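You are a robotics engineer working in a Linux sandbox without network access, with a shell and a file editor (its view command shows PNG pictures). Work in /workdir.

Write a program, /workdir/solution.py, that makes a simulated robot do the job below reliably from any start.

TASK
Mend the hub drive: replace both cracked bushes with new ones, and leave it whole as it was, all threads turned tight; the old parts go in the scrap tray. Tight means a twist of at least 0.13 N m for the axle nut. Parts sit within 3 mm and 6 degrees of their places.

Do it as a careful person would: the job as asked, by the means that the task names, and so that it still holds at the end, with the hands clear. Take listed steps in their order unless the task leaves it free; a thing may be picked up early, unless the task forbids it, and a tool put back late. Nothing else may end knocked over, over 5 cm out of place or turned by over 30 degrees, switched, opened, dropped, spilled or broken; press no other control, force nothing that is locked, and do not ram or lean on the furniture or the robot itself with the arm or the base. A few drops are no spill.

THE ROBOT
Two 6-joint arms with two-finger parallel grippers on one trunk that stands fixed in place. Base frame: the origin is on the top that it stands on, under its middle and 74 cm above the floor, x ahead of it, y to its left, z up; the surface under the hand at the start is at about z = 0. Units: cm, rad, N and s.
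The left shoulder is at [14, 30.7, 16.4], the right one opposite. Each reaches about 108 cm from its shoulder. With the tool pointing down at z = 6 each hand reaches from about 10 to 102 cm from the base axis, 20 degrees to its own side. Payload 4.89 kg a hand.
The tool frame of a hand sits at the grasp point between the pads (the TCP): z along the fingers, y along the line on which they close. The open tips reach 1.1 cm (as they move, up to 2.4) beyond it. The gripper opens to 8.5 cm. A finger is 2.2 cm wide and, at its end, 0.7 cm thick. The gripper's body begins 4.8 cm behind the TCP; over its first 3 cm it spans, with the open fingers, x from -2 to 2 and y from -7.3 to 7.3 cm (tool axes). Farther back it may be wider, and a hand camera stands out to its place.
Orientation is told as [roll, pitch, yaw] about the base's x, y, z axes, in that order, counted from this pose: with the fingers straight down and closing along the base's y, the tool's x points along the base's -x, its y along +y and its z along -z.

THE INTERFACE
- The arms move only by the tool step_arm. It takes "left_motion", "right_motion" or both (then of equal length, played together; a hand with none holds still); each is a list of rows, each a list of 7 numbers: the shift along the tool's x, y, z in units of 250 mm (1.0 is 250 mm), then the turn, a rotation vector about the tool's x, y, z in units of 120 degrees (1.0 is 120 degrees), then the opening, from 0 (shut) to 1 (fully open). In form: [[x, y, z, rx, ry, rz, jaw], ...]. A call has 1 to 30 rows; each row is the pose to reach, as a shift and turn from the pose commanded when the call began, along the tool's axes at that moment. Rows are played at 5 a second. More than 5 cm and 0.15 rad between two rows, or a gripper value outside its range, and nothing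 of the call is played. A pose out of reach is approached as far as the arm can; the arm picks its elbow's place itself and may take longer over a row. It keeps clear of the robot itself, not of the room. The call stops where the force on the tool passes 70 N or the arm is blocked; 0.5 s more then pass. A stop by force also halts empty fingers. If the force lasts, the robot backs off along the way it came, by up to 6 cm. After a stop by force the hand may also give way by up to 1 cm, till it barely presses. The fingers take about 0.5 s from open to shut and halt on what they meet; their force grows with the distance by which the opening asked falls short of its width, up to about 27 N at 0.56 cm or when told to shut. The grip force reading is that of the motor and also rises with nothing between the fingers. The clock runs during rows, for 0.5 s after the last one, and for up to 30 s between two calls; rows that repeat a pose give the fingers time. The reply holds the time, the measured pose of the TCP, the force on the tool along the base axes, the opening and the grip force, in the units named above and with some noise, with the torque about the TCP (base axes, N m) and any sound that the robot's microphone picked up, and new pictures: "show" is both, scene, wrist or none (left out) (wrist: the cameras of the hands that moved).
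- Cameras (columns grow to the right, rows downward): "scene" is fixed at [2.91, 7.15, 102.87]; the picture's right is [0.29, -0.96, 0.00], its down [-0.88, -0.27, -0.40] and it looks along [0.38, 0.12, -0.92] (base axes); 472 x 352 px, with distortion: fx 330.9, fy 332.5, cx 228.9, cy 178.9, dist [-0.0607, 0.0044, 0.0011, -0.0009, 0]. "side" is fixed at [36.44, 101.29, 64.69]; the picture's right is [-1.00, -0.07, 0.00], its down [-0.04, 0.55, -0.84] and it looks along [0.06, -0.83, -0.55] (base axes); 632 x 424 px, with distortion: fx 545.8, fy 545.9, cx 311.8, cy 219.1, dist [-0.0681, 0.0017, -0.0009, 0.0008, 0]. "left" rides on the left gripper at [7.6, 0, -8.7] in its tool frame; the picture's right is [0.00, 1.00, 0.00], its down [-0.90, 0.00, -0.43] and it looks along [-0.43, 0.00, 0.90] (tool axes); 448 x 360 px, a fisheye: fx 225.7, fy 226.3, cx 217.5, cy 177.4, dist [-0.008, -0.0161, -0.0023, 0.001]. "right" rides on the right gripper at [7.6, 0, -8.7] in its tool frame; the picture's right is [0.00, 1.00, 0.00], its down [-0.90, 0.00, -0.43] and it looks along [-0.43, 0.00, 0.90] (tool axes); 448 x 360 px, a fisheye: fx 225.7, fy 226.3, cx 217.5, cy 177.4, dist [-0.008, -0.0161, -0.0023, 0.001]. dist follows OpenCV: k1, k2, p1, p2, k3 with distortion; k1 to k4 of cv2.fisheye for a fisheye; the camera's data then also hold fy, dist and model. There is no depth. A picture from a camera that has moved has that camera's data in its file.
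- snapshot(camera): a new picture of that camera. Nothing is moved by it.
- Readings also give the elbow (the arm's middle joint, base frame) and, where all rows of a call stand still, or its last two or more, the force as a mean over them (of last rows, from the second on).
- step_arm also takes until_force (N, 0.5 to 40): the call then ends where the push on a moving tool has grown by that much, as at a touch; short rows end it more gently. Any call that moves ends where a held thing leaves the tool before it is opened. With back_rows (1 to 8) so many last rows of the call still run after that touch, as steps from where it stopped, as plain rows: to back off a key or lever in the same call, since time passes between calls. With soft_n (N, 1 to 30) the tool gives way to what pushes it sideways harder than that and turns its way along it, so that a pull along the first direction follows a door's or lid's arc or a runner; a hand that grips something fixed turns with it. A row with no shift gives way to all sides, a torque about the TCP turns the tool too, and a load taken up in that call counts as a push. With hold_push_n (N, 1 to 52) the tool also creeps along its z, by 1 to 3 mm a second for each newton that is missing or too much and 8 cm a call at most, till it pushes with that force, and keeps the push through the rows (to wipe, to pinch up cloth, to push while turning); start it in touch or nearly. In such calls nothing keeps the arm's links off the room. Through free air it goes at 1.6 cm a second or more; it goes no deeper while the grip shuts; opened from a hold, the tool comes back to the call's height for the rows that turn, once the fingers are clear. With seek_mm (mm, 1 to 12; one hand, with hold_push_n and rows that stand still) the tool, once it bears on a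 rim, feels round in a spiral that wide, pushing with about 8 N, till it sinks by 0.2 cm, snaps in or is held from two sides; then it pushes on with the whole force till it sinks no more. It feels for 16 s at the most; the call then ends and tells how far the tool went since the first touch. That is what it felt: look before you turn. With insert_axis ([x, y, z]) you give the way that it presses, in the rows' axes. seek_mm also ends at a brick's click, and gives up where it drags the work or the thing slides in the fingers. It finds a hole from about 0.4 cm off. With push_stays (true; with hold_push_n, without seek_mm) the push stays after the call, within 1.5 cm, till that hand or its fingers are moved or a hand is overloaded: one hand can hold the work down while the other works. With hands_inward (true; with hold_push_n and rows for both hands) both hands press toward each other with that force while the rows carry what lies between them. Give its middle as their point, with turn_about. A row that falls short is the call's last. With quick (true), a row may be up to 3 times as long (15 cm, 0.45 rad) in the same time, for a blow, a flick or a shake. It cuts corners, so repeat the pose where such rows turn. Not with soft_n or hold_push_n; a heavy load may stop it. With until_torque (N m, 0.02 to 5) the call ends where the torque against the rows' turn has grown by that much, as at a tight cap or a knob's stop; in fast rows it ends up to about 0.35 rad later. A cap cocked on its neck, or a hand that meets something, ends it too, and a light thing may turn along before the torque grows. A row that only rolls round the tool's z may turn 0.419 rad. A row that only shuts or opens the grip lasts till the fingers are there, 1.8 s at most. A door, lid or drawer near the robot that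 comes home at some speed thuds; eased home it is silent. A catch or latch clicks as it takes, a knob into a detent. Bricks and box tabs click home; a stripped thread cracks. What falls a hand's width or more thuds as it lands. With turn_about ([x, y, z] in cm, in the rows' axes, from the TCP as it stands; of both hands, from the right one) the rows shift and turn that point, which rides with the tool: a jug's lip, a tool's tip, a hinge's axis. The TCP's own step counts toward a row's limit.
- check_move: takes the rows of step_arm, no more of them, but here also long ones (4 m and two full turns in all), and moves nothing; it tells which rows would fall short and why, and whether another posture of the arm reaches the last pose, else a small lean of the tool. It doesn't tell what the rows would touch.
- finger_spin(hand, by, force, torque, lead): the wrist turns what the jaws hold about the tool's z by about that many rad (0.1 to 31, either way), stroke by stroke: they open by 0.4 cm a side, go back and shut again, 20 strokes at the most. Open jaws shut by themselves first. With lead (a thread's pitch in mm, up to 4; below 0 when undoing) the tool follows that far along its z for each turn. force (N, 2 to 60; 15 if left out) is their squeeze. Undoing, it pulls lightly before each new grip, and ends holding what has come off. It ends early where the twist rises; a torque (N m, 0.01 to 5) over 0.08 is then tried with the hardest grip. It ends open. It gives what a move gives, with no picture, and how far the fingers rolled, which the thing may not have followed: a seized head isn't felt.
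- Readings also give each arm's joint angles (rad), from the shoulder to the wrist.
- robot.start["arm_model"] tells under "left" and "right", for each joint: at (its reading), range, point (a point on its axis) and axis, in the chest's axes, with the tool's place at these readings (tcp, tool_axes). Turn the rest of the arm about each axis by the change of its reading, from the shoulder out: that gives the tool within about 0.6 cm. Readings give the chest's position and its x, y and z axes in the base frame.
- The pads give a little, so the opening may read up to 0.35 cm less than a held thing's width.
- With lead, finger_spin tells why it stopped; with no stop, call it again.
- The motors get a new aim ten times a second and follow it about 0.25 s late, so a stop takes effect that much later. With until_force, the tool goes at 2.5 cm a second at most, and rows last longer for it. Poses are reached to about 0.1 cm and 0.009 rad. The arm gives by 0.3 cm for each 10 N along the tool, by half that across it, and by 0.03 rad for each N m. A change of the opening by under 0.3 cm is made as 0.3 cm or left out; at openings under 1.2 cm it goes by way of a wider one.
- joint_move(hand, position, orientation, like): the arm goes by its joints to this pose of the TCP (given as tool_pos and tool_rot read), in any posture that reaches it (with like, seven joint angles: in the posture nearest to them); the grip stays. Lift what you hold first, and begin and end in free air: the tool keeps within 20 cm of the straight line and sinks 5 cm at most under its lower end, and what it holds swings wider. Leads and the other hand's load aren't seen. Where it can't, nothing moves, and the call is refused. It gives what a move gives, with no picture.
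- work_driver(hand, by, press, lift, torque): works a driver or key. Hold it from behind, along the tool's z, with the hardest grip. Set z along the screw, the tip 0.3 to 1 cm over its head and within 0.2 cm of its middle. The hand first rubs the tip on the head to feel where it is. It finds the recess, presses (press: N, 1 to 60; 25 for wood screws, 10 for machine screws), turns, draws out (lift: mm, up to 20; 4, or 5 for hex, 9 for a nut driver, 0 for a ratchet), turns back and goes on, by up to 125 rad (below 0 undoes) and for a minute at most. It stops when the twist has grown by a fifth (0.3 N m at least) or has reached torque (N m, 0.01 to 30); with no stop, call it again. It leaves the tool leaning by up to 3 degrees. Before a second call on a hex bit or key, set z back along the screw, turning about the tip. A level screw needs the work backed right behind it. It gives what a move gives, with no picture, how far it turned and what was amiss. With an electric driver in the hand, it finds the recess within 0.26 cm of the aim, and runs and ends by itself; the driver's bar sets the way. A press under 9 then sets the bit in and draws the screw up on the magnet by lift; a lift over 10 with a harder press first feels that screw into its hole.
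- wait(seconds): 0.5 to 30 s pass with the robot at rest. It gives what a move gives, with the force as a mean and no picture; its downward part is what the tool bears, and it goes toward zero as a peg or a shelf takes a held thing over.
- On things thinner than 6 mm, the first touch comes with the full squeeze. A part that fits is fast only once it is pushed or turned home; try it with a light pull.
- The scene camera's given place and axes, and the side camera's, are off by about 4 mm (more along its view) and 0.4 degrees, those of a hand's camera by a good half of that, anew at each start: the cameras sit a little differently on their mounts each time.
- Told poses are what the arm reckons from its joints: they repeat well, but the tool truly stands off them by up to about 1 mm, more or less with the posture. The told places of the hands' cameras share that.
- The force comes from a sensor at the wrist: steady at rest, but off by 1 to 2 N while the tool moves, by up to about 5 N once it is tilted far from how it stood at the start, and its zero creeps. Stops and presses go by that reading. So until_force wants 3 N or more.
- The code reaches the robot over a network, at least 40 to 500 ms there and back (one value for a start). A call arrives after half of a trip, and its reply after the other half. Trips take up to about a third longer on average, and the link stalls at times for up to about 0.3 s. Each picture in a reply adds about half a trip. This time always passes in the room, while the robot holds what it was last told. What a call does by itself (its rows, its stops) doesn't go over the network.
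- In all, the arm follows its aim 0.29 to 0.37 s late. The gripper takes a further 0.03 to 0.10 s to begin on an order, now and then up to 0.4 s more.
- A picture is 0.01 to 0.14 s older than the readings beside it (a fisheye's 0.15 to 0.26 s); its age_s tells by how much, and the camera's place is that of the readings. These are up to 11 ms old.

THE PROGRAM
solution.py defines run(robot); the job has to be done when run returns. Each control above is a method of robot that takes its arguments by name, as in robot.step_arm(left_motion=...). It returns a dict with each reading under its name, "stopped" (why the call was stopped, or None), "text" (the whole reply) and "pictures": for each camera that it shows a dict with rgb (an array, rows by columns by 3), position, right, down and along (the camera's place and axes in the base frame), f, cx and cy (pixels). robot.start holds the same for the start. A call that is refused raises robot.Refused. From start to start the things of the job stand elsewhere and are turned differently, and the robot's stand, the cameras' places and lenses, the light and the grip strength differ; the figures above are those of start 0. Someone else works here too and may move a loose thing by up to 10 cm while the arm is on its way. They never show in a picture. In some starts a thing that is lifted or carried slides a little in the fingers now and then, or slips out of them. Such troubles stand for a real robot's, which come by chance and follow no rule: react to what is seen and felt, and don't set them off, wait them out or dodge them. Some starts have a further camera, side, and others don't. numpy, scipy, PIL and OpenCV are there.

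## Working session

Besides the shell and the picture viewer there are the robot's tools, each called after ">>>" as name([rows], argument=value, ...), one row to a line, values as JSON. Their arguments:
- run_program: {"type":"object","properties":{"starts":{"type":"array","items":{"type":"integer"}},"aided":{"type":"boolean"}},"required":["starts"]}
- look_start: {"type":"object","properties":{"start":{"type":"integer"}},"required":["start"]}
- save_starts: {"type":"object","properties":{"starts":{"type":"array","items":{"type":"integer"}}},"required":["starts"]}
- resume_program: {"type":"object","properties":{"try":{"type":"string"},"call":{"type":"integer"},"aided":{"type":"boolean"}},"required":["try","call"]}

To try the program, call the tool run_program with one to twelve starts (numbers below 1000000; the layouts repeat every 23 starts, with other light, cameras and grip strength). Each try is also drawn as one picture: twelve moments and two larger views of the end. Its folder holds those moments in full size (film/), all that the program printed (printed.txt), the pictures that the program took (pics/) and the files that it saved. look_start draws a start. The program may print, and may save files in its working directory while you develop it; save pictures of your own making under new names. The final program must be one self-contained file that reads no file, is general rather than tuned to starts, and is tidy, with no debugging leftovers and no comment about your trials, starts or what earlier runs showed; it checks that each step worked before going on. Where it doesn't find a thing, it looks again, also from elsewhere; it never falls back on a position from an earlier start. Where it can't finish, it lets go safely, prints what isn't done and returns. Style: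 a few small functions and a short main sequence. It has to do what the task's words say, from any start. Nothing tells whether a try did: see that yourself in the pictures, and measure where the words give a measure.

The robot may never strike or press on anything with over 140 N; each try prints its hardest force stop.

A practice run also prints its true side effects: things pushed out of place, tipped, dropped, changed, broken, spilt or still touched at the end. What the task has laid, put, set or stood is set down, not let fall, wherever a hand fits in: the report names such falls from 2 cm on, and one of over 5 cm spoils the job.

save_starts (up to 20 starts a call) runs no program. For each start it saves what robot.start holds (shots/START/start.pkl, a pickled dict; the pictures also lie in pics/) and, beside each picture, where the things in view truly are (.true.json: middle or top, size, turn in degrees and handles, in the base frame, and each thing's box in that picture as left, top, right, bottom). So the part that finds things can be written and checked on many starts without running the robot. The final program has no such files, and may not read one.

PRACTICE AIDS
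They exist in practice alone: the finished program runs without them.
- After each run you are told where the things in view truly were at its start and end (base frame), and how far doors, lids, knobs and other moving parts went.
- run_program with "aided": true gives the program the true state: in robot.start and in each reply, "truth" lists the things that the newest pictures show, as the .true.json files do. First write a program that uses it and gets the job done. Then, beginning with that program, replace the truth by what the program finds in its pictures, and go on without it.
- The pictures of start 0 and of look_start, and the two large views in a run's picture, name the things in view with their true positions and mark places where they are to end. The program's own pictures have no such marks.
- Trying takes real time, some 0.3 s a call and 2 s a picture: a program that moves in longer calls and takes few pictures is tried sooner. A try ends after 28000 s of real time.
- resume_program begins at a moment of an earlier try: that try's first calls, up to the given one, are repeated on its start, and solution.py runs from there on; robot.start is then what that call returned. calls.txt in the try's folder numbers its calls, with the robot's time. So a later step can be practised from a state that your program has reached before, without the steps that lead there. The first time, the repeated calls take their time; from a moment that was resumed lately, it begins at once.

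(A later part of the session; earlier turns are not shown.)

```bash
cd /workdir && cat dev/exp14.py && sed -n 1,400p runs/016_start0/solution.py | tail -n 120; cat dev/mont.py dev/pr.sh
```

```text
import math
import numpy as np
import cv2
from scipy.spatial.transform import Rotation as Rot

DOWN = np.diag([-1.0, 1.0, -1.0])

def frame(yaw=0.0, pitch=0.0, roll=0.0):
    return Rot.from_euler("xyz", [roll, pitch, yaw]).as_matrix() @ DOWN

def wrap(a):
    return (a + math.pi) % (2 * math.pi) - math.pi

class Arm:
    def __init__(self, robot, side):
        self.robot, self.side = robot, side
        self.last = robot.start
        self.jaw = min(1.0, robot.start[side + "_finger_gap"] / 8.5) if robot.start[side + "_grip_force"] < 5 else 0.0
        self.quiet = False
        self.sync()
    def get(self, k):
        return self.last[self.side + "_" + k]
    def pos(self):
        return np.array(self.get("tool_pos"), float)
    def ang(self):
        q = self.get("joint angles")
        guess = q[0] - q[6] if self.side == "right" else q[6] - q[0]
        r, p, y = self.get("tool_rot")
        return np.array([guess + wrap(y - guess), p, r])
    def sync(self):
        self.p, self.a = self.pos(), self.ang()
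    def log(self):
        if not self.quiet:
            print(self.side, round(self.last['time_s']), self.get('tool_pos'), self.get('tool_rot'), 'F', self.last.get(self.side+'_mean force') or self.get('wrist_force'), 'T', self.get('ft_torque'), 'gap', self.get('finger_gap'), self.get('grip_force'), (self.last['stopped'] or '')[:150], self.last.get('sound', ''))
    def go(self, p=None, yaw=None, pitch=0.0, roll=0.0, jaw=None, step=4.0, hold=0, **kw):
        p0, a0 = self.p, self.a
        p = p0 if p is None else np.array(p, float)
        a = a0 if yaw is None else np.array([yaw, pitch, roll])
        self.jaw = self.jaw if jaw is None else jaw
        n = max(1, math.ceil(np.linalg.norm(p - p0) / step - 1e-6), math.ceil(np.linalg.norm(a - a0) / 0.14))
        if n + hold > 30 or abs(a - a0)[0] > 3:
            self.go((p0 + p) / 2, *((a0 + a) / 2), jaw, step, **kw)
            if self.last['stopped']: return self.last
            return self.go(p, *a, jaw, step, hold, **kw)
        R0 = frame(*a0)
        rows = [list(R0.T @ (p - p0) * s / 25) + list(Rot.from_matrix(R0.T @ frame(*(a0 + s * (a - a0)))).as_rotvec() / math.radians(120)) + [self.jaw] for s in np.arange(1, n + 1) / n]
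        rows += [rows[-1]] * hold
        self.last = self.robot.step_arm(**{self.side + "_motion": [[float(v) for v in r] for r in rows]}, **kw)
        self.p, self.a = p, a
        if self.last['stopped'] or 'hold_push_n' in kw:
            d = p - p0
            if np.linalg.norm(d) > 1e-6 and 'hold_push_n' not in kw:
                s = (self.pos() - p0) @ d / (d @ d)
                self.p, self.a = p0 + s * d, a0 + s * (a - a0)
            else:
                self.sync()
        self.log()
        return self.last
    def by(self, d=(0, 0, 0), **kw):
        return self.go(self.p + np.array(d, float), **kw)
    def fine(self, p, yaw, tol=0.02, n=4):
        p = np.array(p, float)
        self.go(p, yaw)
        for k in range(n):
            e = p - self.pos()
            if np.linalg.norm(e[:2]) < tol: break
            self.go(self.p + 0.5 * e)
    def snap(self):
        return self.robot.snapshot(camera=self.side)

def tr(r, name):
    return [(t['centre'], t['yaw'], t['tilt'], t['foot_top_z']) for t in r['truth'] if t['name'] == name]

def brief(r, side='right'):
    return ' | '.join(l for l in r['text'].split('\n') if not l.startswith(('left' if side == 'right' else 'right', 'chest', side + '_elbow')))

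def probe(R, xy, yaw, ztouch, depth, force, spacing=0.1):
    offs = [(0, 0)] + [(spacing*math.cos(a), spacing*math.sin(a)) for a in np.arange(6)*math.pi/3] + [(1.8*spacing*math.cos(a), 1.8*spacing*math.sin(a)) for a in np.arange(12)*math.pi/6]
    for d in offs:
        R.quiet = True
        R.fine([*(np.array(xy) + d), ztouch + 0.2], yaw, tol=0.045, n=2)
        R.quiet = False
        print('probe', np.round(d, 2), end=' ')
        R.by([0, 0, -0.2 - depth], step=0.1, until_force=force)
        if R.pos()[2] < ztouch - 0.3: return True
        R.quiet = True
        R.go([*R.p[:2], ztouch + 0.2])
    R.quiet = False

def cross(R, xy, yaw, z, jaw):
    R.go([*xy, z + 4], yaw - 1.57, jaw=jaw)
    R.fine([*xy, z], yaw - 1.57, tol=0.05, n=2)
    R.by(jaw=0); R.by(jaw=jaw)
    R.fine([*xy, z], yaw, tol=0.04, n=2)
    R.by(jaw=0)
    return R.pos()[2]

def run(robot):
    R = Arm(robot, 'right')
    b = np.array([34.2, 5.3]); yaw = 2.356
    R.go([*b, 18], yaw); R.go([*b, 13], yaw); R.snap(); R.go([*b, 10.7], yaw)
    R.by(jaw=0); R.by([0, 0, 2], step=0.3); R.go([*b, 18]); print(tr(R.snap(), 'new bush'))
    R.go([20, 0, 18], yaw); R.go([20, 0, 5.2], yaw)
    R.by([0, 0, -2.5], step=0.2, until_force=3)
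    R.by(jaw=0.5); s = R.snap(); print(tr(s, 'new bush'))
    for near, b, yaw in (((20, 0), (33.975, 5.525), 2.356), ((30.5, 18.4), (33.975, 10.475), 0.785)):
        R.go([*R.p[:2], 18]); R.go([*near, 18])
        xy = min((t[0][:2] for t in tr(R.snap(), 'new bush')), key=lambda c: np.hypot(c[0] - near[0], c[1] - near[1]))
        z = cross(R, xy, 1.57 if near[1] < 5 else 3.14, 3.2, 0.45) if near[1] < 5 else None
        if z is None:
            R.go([*xy, 18], 0 + 1.57); R.fine([*xy, 3.2], 1.57, tol=0.04, n=2); R.by(jaw=0); z = R.pos()[2]
        R.go([*xy, 18]); R.go([*b, 18], yaw); R.go([*b, 13], yaw); R.snap()
        ok = probe(R, b, yaw, z + 8.0, 0.6, 7)
        print(ok, tr(R.snap(), 'new bush'))
        R.by(jaw=0.42); R.by([0, 0, 2.5]); R.by(jaw=0)
        R.go([*b, 12.4])
        for k in range(7):
            R.by([0, 0, -0.2], step=0.1, hold=2)
            if R.get('wrist_force')[2] > 15: break
        R.go([*b, 18]); R.by(jaw=0.42)
        print(tr(R.snap(), 'new bush'))
    R.go([32.93, -23.03, 18], 0, jaw=0.7); R.go([32.93, -23.03, 8], 0); R.fine([32.93, -23.03, 4.72], 0, tol=0.04, n=2)
    R.by(jaw=0); z = R.pos()[2]
    R.go([32.93, -23.03, 20], step=2); R.go([31.5, 8, 20], step=2); R.snap()
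    print(probe(R, (31.55, 7.95), 0, z + 12.0, 1.5, 8), tr(R.snap(), 'chain sprocket'))
    R.by([0, 0, -3.2], step=0.15, until_force=8)
    print(tr(R.snap(), 'chain sprocket'))
import math
import numpy as np
import cv2
from scipy.spatial.transform import Rotation as Rot

DOWN = np.diag([-1.0, 1.0, -1.0])

def frame(yaw=0.0, pitch=0.0, roll=0.0):
    return Rot.from_euler("xyz", [roll, pitch, yaw]).as_matrix() @ DOWN

def wrap(a):
    return (a + math.pi) % (2 * math.pi) - math.pi

class Arm:
    def __init__(self, robot, side):
        self.robot, self.side = robot, side
        self.last = robot.start
        self.jaw = min(1.0, robot.start[side + "_finger_gap"] / 8.5) if robot.start[side + "_grip_force"] < 5 else 0.0
        self.quiet = False
        self.sync()
    def get(self, k):
        return self.last[self.side + "_" + k]
    def pos(self):
        return np.array(self.get("tool_pos"), float)
    def ang(self):
        q = self.get("joint angles")
        guess = q[0] - q[6] if self.side == "right" else q[6] - q[0]
        r, p, y = self.get("tool_rot")
        return np.array([guess + wrap(y - guess), p, r])
    def sync(self):
        self.p, self.a = self.pos(), self.ang()
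    def log(self):
        if not self.quiet:
            print(self.side, round(self.last['time_s']), self.get('tool_pos'), self.get('tool_rot'), 'F', self.last.get(self.side+'_mean force') or self.get('wrist_force'), 'T', self.get('ft_torque'), 'gap', self.get('finger_gap'), self.get('grip_force'), (self.last['stopped'] or '')[:150], self.last.get('sound', ''))
    def go(self, p=None, yaw=None, pitch=0.0, roll=0.0, jaw=None, step=4.0, hold=0, **kw):
        p0, a0 = self.p, self.a
        p = p0 if p is None else np.array(p, float)
        a = a0 if yaw is None else np.array([yaw, pitch, roll])
        self.jaw = self.jaw if jaw is None else jaw
        n = max(1, math.ceil(np.linalg.norm(p - p0) / step - 1e-6), math.ceil(np.linalg.norm(a - a0) / 0.14))
        if n + hold > 30 or abs(a - a0)[0] > 3:
            self.go((p0 + p) / 2, *((a0 + a) / 2), jaw, step, **kw)
            if self.last['stopped']: return self.last
            return self.go(p, *a, jaw, step, hold, **kw)
        R0 = frame(*a0)
        rows = [list(R0.T @ (p - p0) * s / 25) + list(Rot.from_matrix(R0.T @ frame(*(a0 + s * (a - a0)))).as_rotvec() / math.radians(120)) + [self.jaw] for s in np.arange(1, n + 1) / n]
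        rows += [rows[-1]] * hold
        self.last = self.robot.step_arm(**{self.side + "_motion": [[float(v) for v in r] for r in rows]}, **kw)
        self.p, self.a = p, a
        if self.last['stopped'] or 'hold_push_n' in kw:
            d = p - p0
            if np.linalg.norm(d) > 1e-6 and 'hold_push_n' not in kw:
                s = (self.pos() - p0) @ d / (d @ d)
                self.p, self.a = p0 + s * d, a0 + s * (a - a0)
            else:
                self.sync()
        self.log()
        return self.last
    def by(self, d=(0, 0, 0), **kw):
        return self.go(self.p + np.array(d, float), **kw)
    def fine(self, p, yaw, tol=0.02, n=4):
        p = np.array(p, float)
        self.go(p, yaw)
        for k in range(n):
            e = p - self.pos()
            if np.linalg.norm(e[:2]) < tol: break
            self.go(self.p + 0.5 * e)
    def snap(self):
        return self.robot.snapshot(camera=self.side)

def tr(r, name):
    return [(t['centre'], t['yaw'], t['tilt'], t['foot_top_z']) for t in r['truth'] if t['name'] == name]

def brief(r, side='right'):
    return ' | '.join(l for l in r['text'].split('\n') if not l.startswith(('left' if side == 'right' else 'right', 'chest', side + '_elbow')))

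def roll(R, turn, step=0.41, dz=0.0, hold=0, **kw):
    n = math.ceil(abs(turn) / step)
    rows = [[0, 0, -dz * k / n / 25, 0, 0, -turn * k / n / math.radians(120), R.jaw] for k in range(1, n + 1)]
    rows += [rows[-1]] * hold
    R.last = R.robot.step_arm(right_motion=[[float(v) for v in r] for r in rows], **kw)
    R.p = R.p + [0, 0, dz]; R.a = R.a + [turn, 0, 0]
    if R.last['stopped']: R.a[0] = R.ang()[0]
    R.log()

def run(robot):
    R = Arm(robot, 'right')
    R.by([0, 0, -0.1])
    roll(R, -1.6, until_torque=0.1)
    print(tr(R.snap(), 'axle nut'))
    for k in range(8):
        R.by(jaw=0.34)
        try:
            roll(R, 5.236, dz=-0.1)
        except robot.Refused as e:
            print(e); R.by([0, 0, -0.1]); roll(R, 5.236)
        R.by(jaw=0)
        roll(R, -5.236, step=0.41 if k < 5 else 0.18, until_torque=0.08)
        stop = R.last['stopped']
        print(tr(R.snap(), 'axle nut'))
        if stop: break
    print(R.last['text'])
    for k in range(12):
        roll(R, -0.03, hold=2)
        if abs(R.get('ft_torque')[2]) > 0.4: break
    print(tr(R.snap(), 'axle nut'))
import sys
from PIL import Image, ImageDraw
out, cols, scale = sys.argv[1], int(sys.argv[2]), float(sys.argv[3])
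fs = sys.argv[4:]
ims = [Image.open(f).convert('RGB') for f in fs]
ims = [i.resize((int(i.width*scale), int(i.height*scale)), Image.LANCZOS) for i in ims]
w = max(i.width for i in ims); h = max(i.height for i in ims)
W = Image.new('RGB', (w*cols, h*((len(ims)+cols-1)//cols)))
for k, i in enumerate(ims):
    ImageDraw.Draw(i).text((3, 3), '/'.join(fs[k].split('/')[-3::2]), fill=(255,255,0))
    W.paste(i, (w*(k%cols), h*(k//cols)))
W.save(out)
#!/bin/bash
sed 's/stopped in row/ST/; s/(right hand): the force on the tool changed.*//; s/^right //' "$1"/printed.txt | cut -c1-${2:-200}
```

```bash
cd /workdir && cat > dev/load.py <<'E'
import pickle, glob, numpy as np
STARTS=[0,1,2,5,6,8,9,13,14,17,18,21]
def load(s, run='017'):
    return pickle.load(open(f'/workdir/runs/{run}_start{s}/shots.pkl','rb'))
E
python -c "
import sys; sys.path.insert(0,'dev')
from load import *
from PIL import Image
d=load(0)
for e in d: print(e['tag'], e['pos'], e['ang'], {k:v for k,v in e['pic'].items() if k!='rgb'})
print(d[3]['truth'])
W=Image.new('RGB',(448*4,360*4))
for k,e in enumerate(d): W.paste(Image.fromarray(e['pic']['rgb']),(448*(k%4),360*(k//4)))
W.save('m1.png')
"
```

```text
park [41.95 42.01 42.01] [0. 0. 0.] {'position': array([34.44, 42.03, 50.69]), 'right': array([0.e+00, 1.e+00, 4.e-04]), 'down': array([ 9.033e-01, -2.000e-04,  4.290e-01]), 'along': array([ 4.290e-01,  4.000e-04, -9.033e-01]), 'f': 225.7, 'cx': 217.5, 'cy': 177.4, 'fy': 226.3, 'dist': array([-0.008 , -0.0161, -0.0023,  0.001 ]), 'model': 'fisheye', 'age_s': 0.186}
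survey [ 36.96 -15.99  37.98] [ 1.11022302e-16  1.97000000e-01 -2.00000000e-03] {'position': array([ 31.18, -15.98,  48.09]), 'right': array([-0.    ,  1.    , -0.0015]), 'down': array([9.700e-01, 4.000e-04, 2.432e-01]), 'along': array([ 0.2432, -0.0014, -0.97  ]), 'f': 225.7, 'cx': 217.5, 'cy': 177.4, 'fy': 226.3, 'dist': array([-0.008 , -0.0161, -0.0023,  0.001 ]), 'model': 'fisheye', 'age_s': 0.247}
survey [36.96 10.   37.94] [-1.11022302e-16  1.97000000e-01 -2.00000000e-03] {'position': array([31.16,  9.99, 48.03]), 'right': array([ 0.    ,  1.    , -0.0013]), 'down': array([9.700e-01, 3.000e-04, 2.433e-01]), 'along': array([ 0.2433, -0.0012, -0.97  ]), 'f': 225.7, 'cx': 217.5, 'cy': 177.4, 'fy': 226.3, 'dist': array([-0.008 , -0.0161, -0.0023,  0.001 ]), 'model': 'fisheye', 'age_s': 0.227}
hub [33.46  7.96 26.97] [-0.002  0.005  0.002] {'position': array([25.86,  7.94, 35.78]), 'right': array([0.0012, 1.    , 0.0021]), 'down': array([ 0.9055, -0.0021,  0.4244]), 'along': array([ 0.4244,  0.0014, -0.9055]), 'f': 225.7, 'cx': 217.5, 'cy': 177.4, 'fy': 226.3, 'dist': array([-0.008 , -0.0161, -0.0023,  0.001 ]), 'model': 'fisheye', 'age_s': 0.234}
cal [31.54  4.5  17.03] [-1.569  0.    -0.002] {'position': array([31.51, 12.18, 25.77]), 'right': array([ 1.    ,  0.0023, -0.0033]), 'down': array([ 0.0035, -0.9026,  0.4303]), 'along': array([-0.002 , -0.4303, -0.9026]), 'f': 225.7, 'cx': 217.5, 'cy': 177.4, 'fy': 226.3, 'dist': array([-0.008 , -0.0161, -0.0023,  0.001 ]), 'model': 'fisheye', 'age_s': 0.228}
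cal [34.97  8.01 17.  ] [-0.003  0.003 -0.002] {'position': array([27.35,  8.04, 25.8 ]), 'right': array([ 0.0032,  1.    , -0.0018]), 'down': array([ 0.9048, -0.0021,  0.4259]), 'along': array([ 0.4259, -0.0031, -0.9048]), 'f': 225.7, 'cx': 217.5, 'cy': 177.4, 'fy': 226.3, 'dist': array([-0.008 , -0.0161, -0.0023,  0.001 ]), 'model': 'fisheye', 'age_s': 0.256}
cal [31.49 11.49 17.  ] [1.569 0.    0.   ] {'position': array([31.49,  3.81, 25.77]), 'right': array([-1.    ,  0.0015,  0.0016]), 'down': array([0.002 , 0.9026, 0.4304]), 'along': array([-9.000e-04,  4.304e-01, -9.026e-01]), 'f': 225.7, 'cx': 217.5, 'cy': 177.4, 'fy': 226.3, 'dist': array([-0.008 , -0.0161, -0.0023,  0.001 ]), 'model': 'fisheye', 'age_s': 0.228}
cal [27.95  7.98 17.  ] [ 3.138e+00 -2.000e-03 -3.000e-03] {'position': array([35.63,  7.97, 25.75]), 'right': array([-0.0031, -1.    , -0.004 ]), 'down': array([-0.9013,  0.001 ,  0.4332]), 'along': array([-0.4331,  0.0049, -0.9013]), 'f': 225.7, 'cx': 217.5, 'cy': 177.4, 'fy': 226.3, 'dist': array([-0.008 , -0.0161, -0.0023,  0.001 ]), 'model': 'fisheye', 'age_s': 0.226}
bush [18.28  2.8  22.05] [ 1.571 -0.004 -0.004] {'position': array([18.28, -4.89, 30.78]), 'right': array([-1.0e+00,  1.0e-04, -1.2e-03]), 'down': array([-4.000e-04,  9.013e-01,  4.332e-01]), 'along': array([ 0.0012,  0.4332, -0.9013]), 'f': 225.7, 'cx': 217.5, 'cy': 177.4, 'fy': 226.3, 'dist': array([-0.008 , -0.0161, -0.0023,  0.001 ]), 'model': 'fisheye', 'age_s': 0.243}
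[{'name': 'new bush', 'centre': [30.5, 18.4, 1.2], 'size': [2.5, 2.5, 2.4], 'yaw': -96.0, 'tilt': 0, 'foot_top_z': [0.0, 2.4]}, {'name': 'new bush', 'centre': [18.3, 2.8, 1.2], 'size': [2.5, 2.5, 2.4], 'yaw': -157.0, 'tilt': 0, 'foot_top_z': [0.0, 2.4]}, {'name': 'chain sprocket', 'centre': [31.5, 8.0, 9.5], 'size': [14.2, 14.2, 3.6], 'yaw': -90.0, 'tilt': 0, 'foot_top_z': [7.7, 11.3]}, {'name': 'axle spacer', 'centre': [31.5, 8.0, 11.9], 'size': [2.4, 2.4, 1.3], 'yaw': -90.0, 'tilt': 0, 'foot_top_z': [11.3, 12.6]}, {'name': 'axle nut', 'centre': [31.5, 8.0, 13.2], 'size': [1.9, 2.2, 1.3], 'yaw': -90.0, 'tilt': 0, 'foot_top_z': [12.5, 13.8]}, {'name': 'scrap', 'top': [30.7, 29.4, 0.4], 'size': [12.4, 9.4], 'yaw': -103.0}, {'name': 'leaflet', 'centre': [58.8, 9.2, 13.3], 'size': [42.0, 19.3, 26.5], 'yaw': -87.0, 'tilt': 0, 'foot_top_z': [0.0, 26.5]}, {'name': 'scrap tray', 'centre': [30.7, 29.4, 1.8], 'size': [13.0, 10.0, 3.5], 'yaw': -103.0, 'tilt': 0, 'foot_top_z': [0.0, 3.5]}]
```

View /workdir/m1.png

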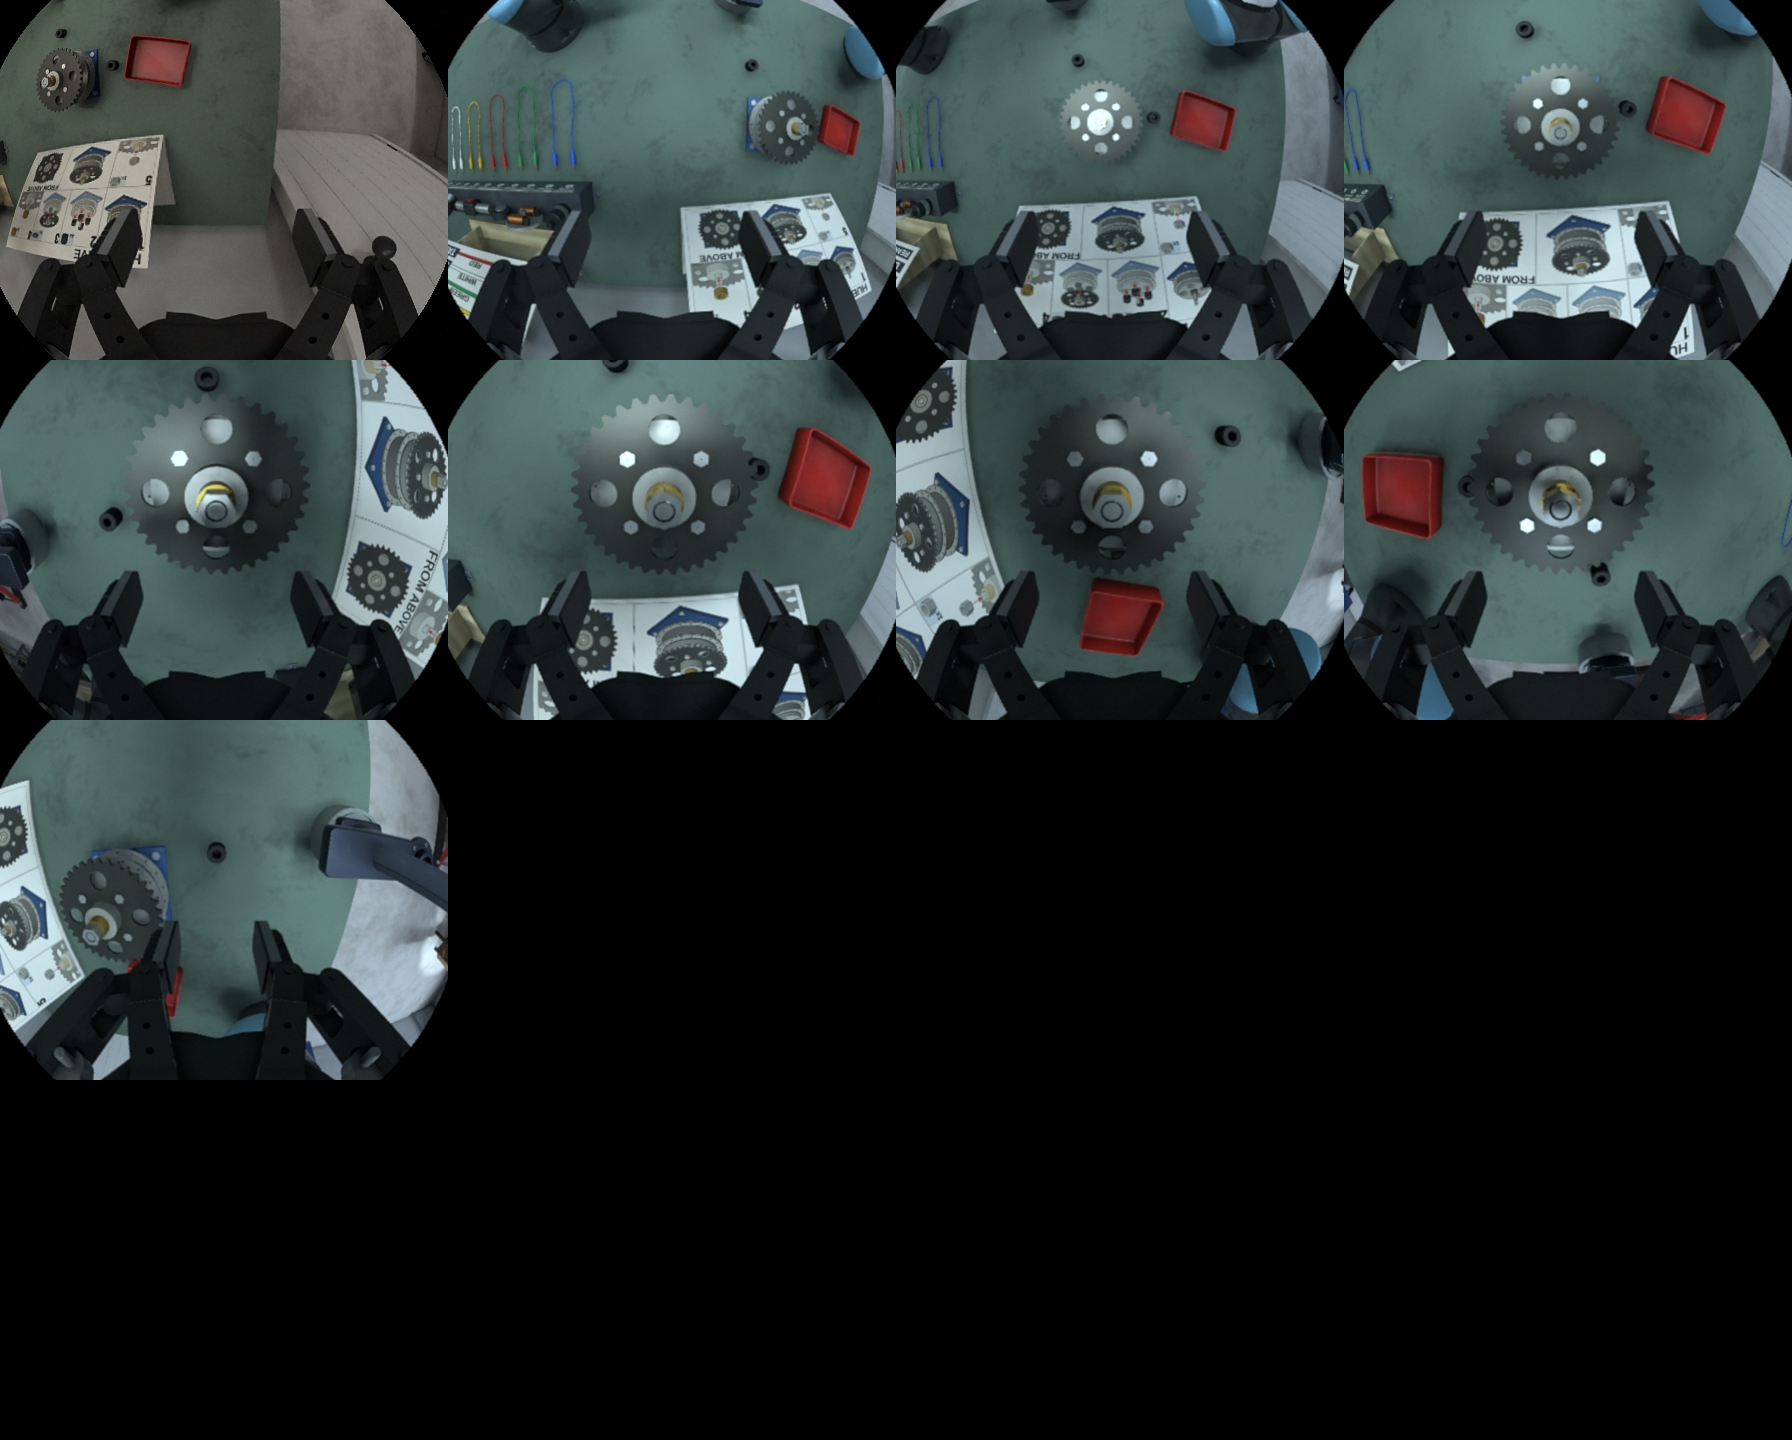

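```bash
cd /workdir && python -c "
import sys; sys.path.insert(0,'dev')
from load import *
from PIL import Image
for name,idx in (('m1.png',2),('m2.png',5)):
  W=Image.new('RGB',(448*4,360*3))
  for k,s in enumerate(STARTS):
    d=load(s); W.paste(Image.fromarray(d[idx]['pic']['rgb']),(448*(k%4),360*(k//4)))
  W.save(name)
for s in STARTS: print(s,[e['tag'] for e in load(s)][8:])
"
```

```text
0 ['bush']
1 ['bush', 'bush', 'bush', 'held', 'held']
2 ['bush']
5 ['bush']
6 ['bush', 'bush', 'bush', 'held', 'held']
8 ['bush', 'bush', 'bush', 'held', 'held']
9 ['bush', 'bush', 'bush', 'held', 'held']
13 ['bush']
14 ['bush']
17 ['bush', 'bush', 'bush', 'held', 'held']
18 ['bush']
21 ['bush', 'bush', 'bush', 'held', 'held']
```

View /workdir/m1.png

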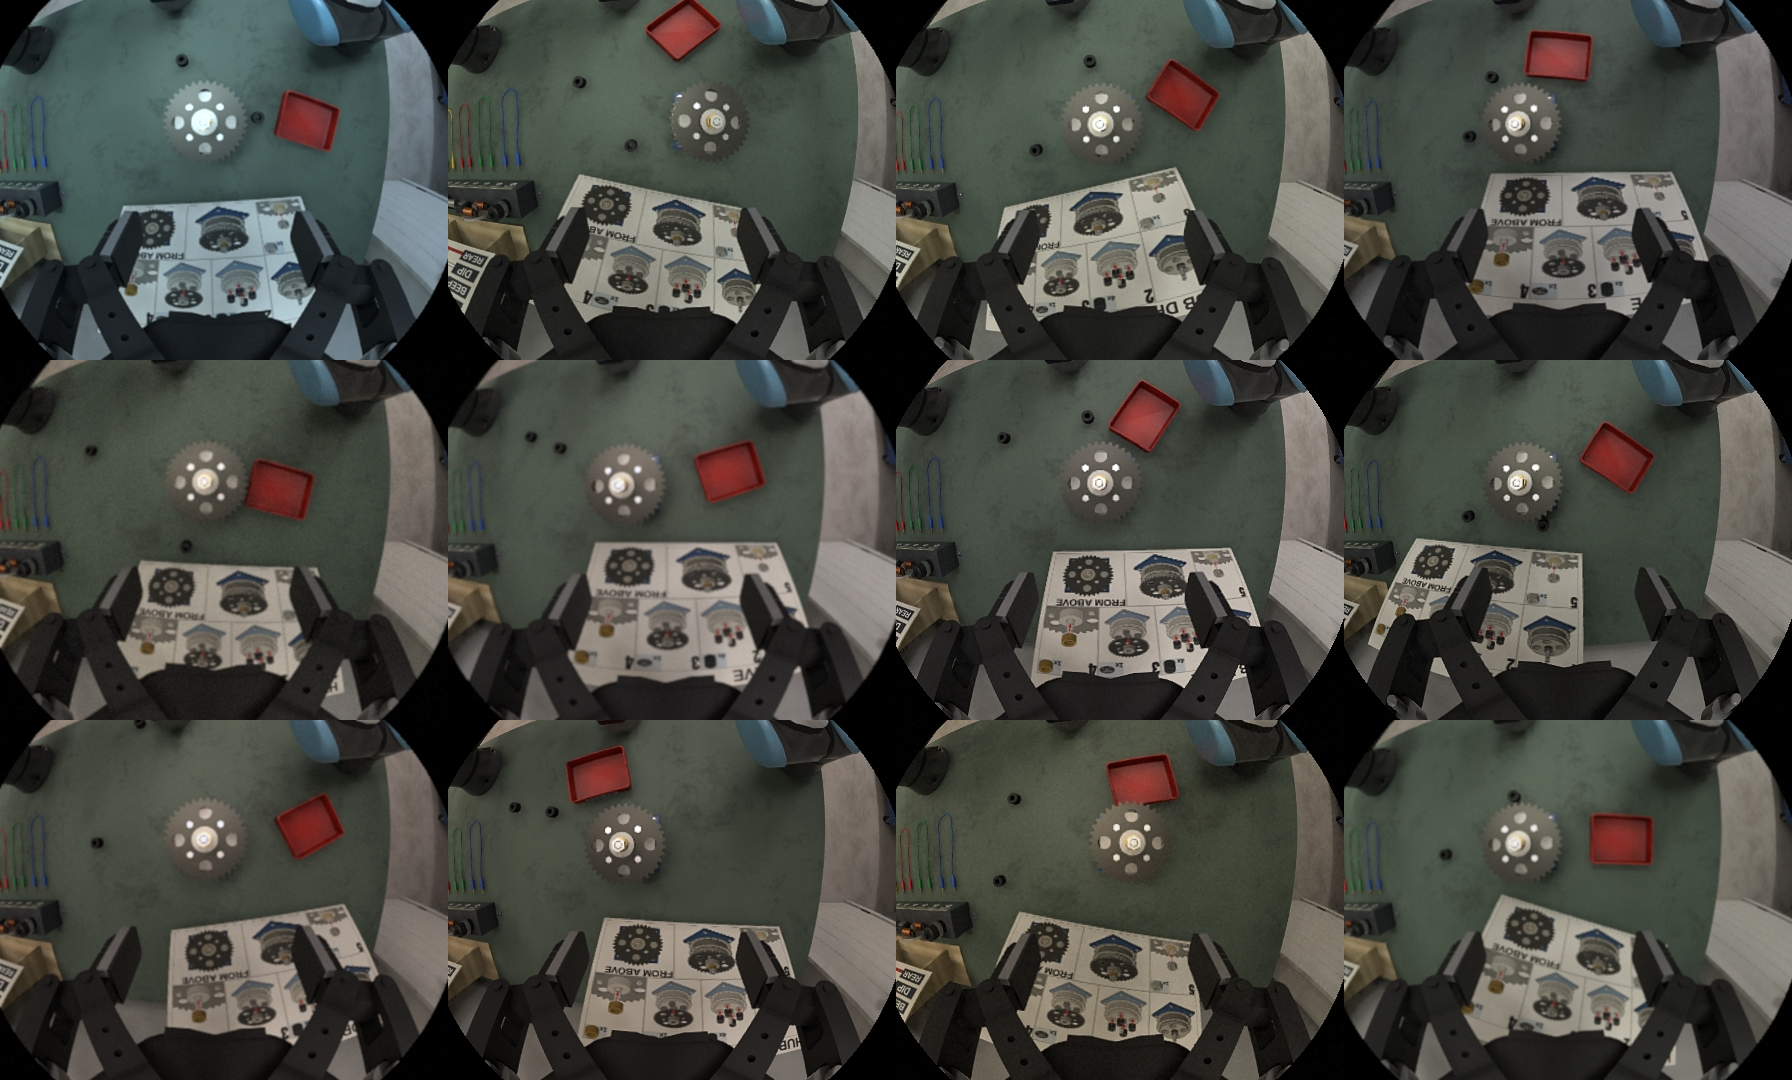

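View /workdir/m2.png

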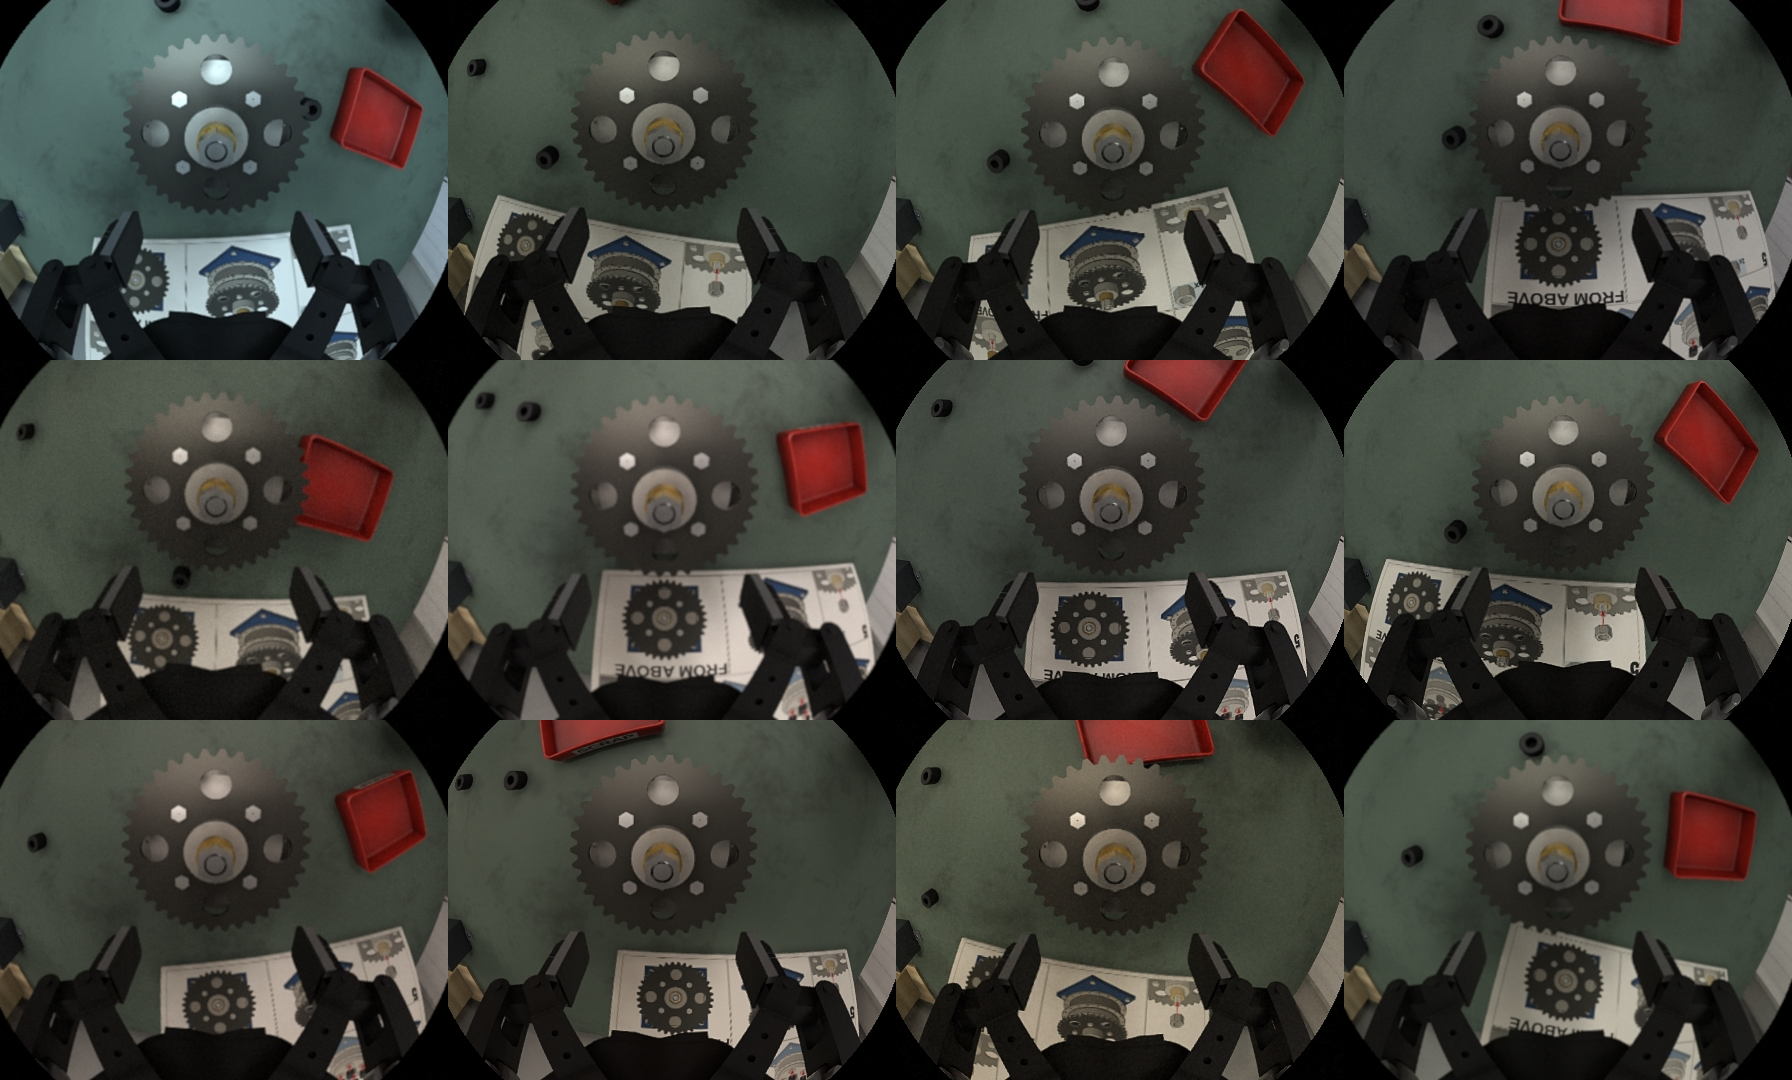

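```bash
cd /workdir && python -c "
import sys; sys.path.insert(0,'dev')
from load import *
from PIL import Image
W=Image.new('RGB',(448*5,360*4))
for k,s in enumerate([1,6,8,9]):
    d=load(s)
    for j in range(5): W.paste(Image.fromarray(d[8+j]['pic']['rgb']),(448*j,360*k))
W.resize((1792,1152)).save('m1.png')
"; ls runs/008_start0/pics runs/007_start0/pics runs/015_start0/pics | tr '\n' ' '
```

```text
runs/007_start0/pics: 054_right.json 054_right.png 057_right.json 057_right.png 061_right.json 061_right.png 063_right.json 063_right.png 066_right.json 066_right.png 069_right.json 069_right.png 073_right.json 073_right.png 078_right.json 078_right.png 080_right.json 080_right.png 083_right.json 083_right.png 087_right.json 087_right.png 097_right.json 097_right.png 101_right.json 101_right.png 102_side.json 102_side.png  runs/008_start0/pics: 104_right.json 104_right.png 106_right.json 106_right.png 110_right.json 110_right.png 112_right.json 112_right.png 116_right.json 116_right.png 120_right.json 120_right.png 126_right.json 126_right.png 130_right.json 130_right.png  runs/015_start0/pics: 304_right.json 304_right.png 306_right.json 306_right.png 308_right.json 308_right.png 310_right.json 310_right.png 312_right.json 312_right.png 314_right.json 314_right.png 316_right.json 316_right.png 318_right.json 318_right.png 320_right.json 320_right.png 323_right.json 323_right.png 325_right.json 325_right.png 334_right.json 334_right.png 339_right.json 339_right.png 342_right.json 342_right.png 351_right.json 351_right.png 354_right.json 354_right.png 
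```

View /workdir/m1.png

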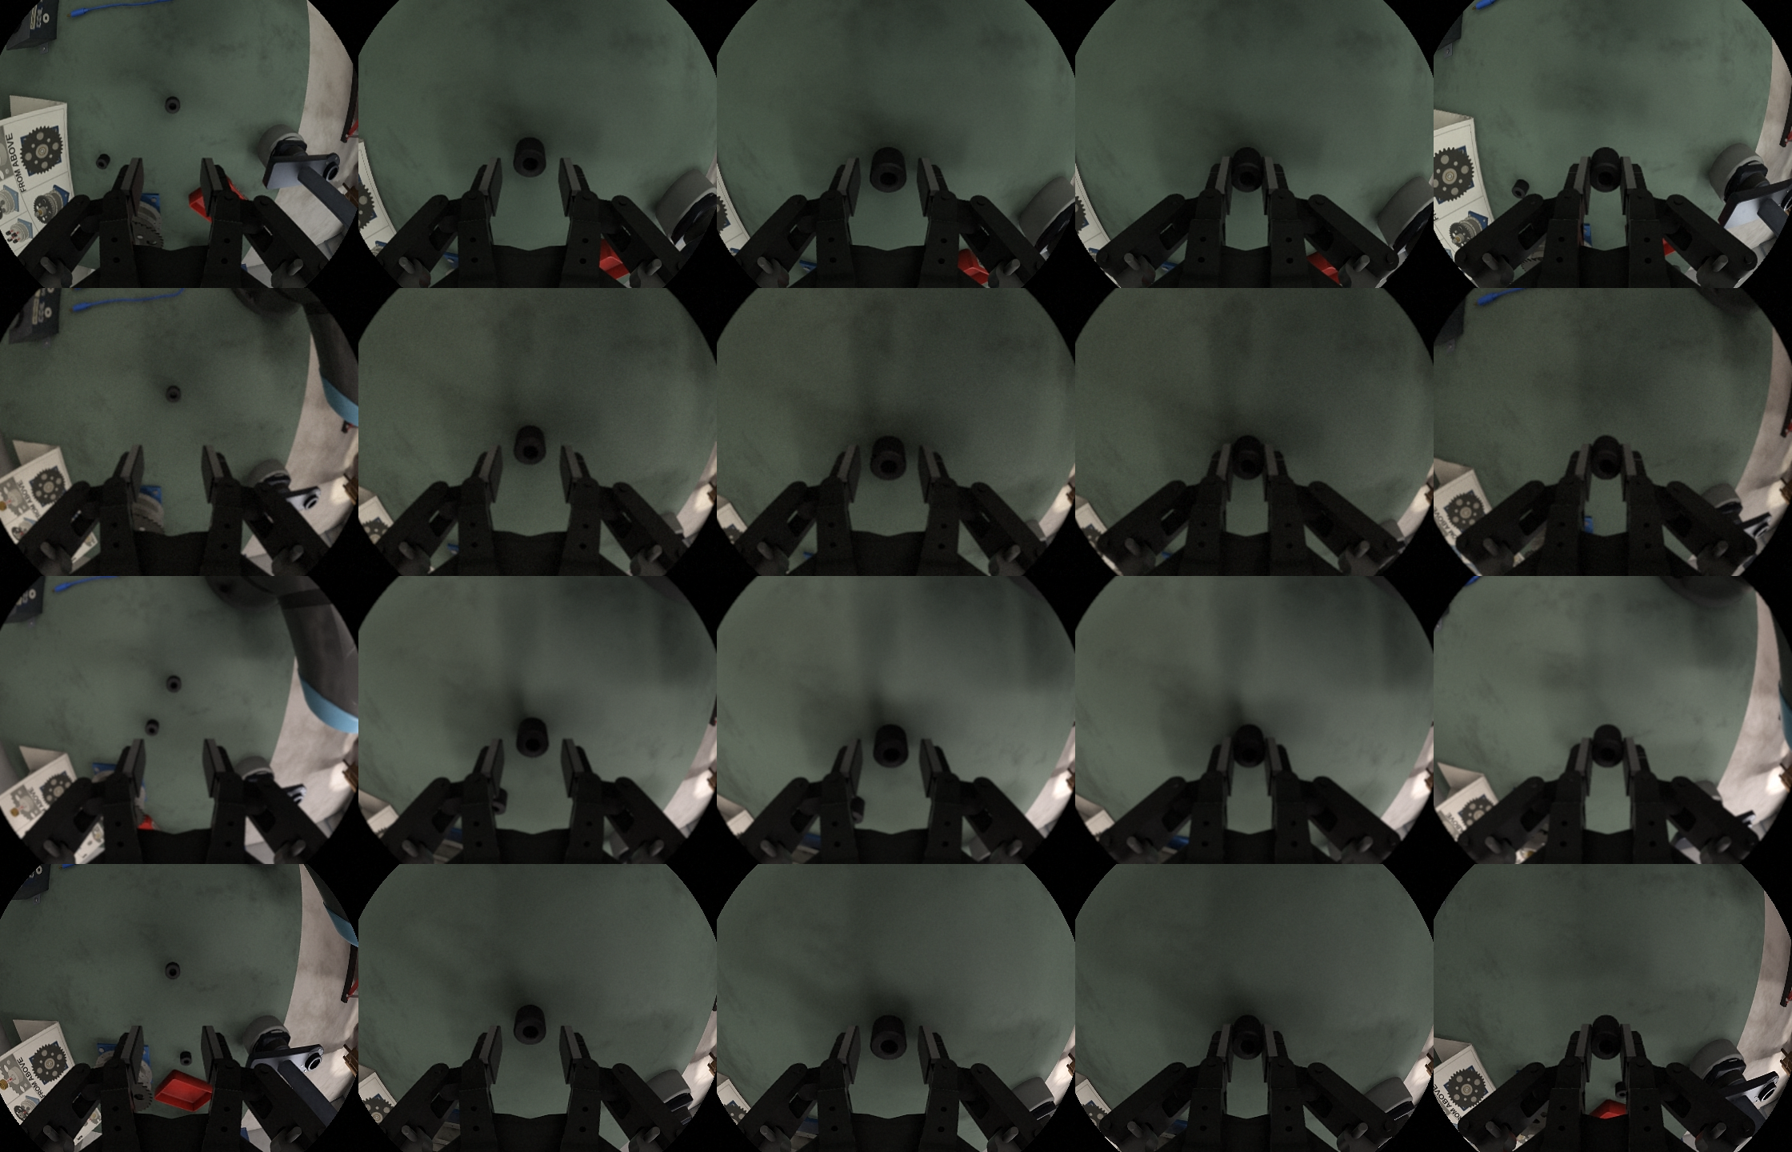

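```bash
cd /workdir && python dev/mont.py m1.png 4 1 runs/007_start0/pics/*_right.png && python dev/mont.py m2.png 4 1 runs/008_start0/pics/*_right.png runs/015_start0/pics/{304,310,323,325,334,342,351,354}_right.png
```

```text
(no output)
```

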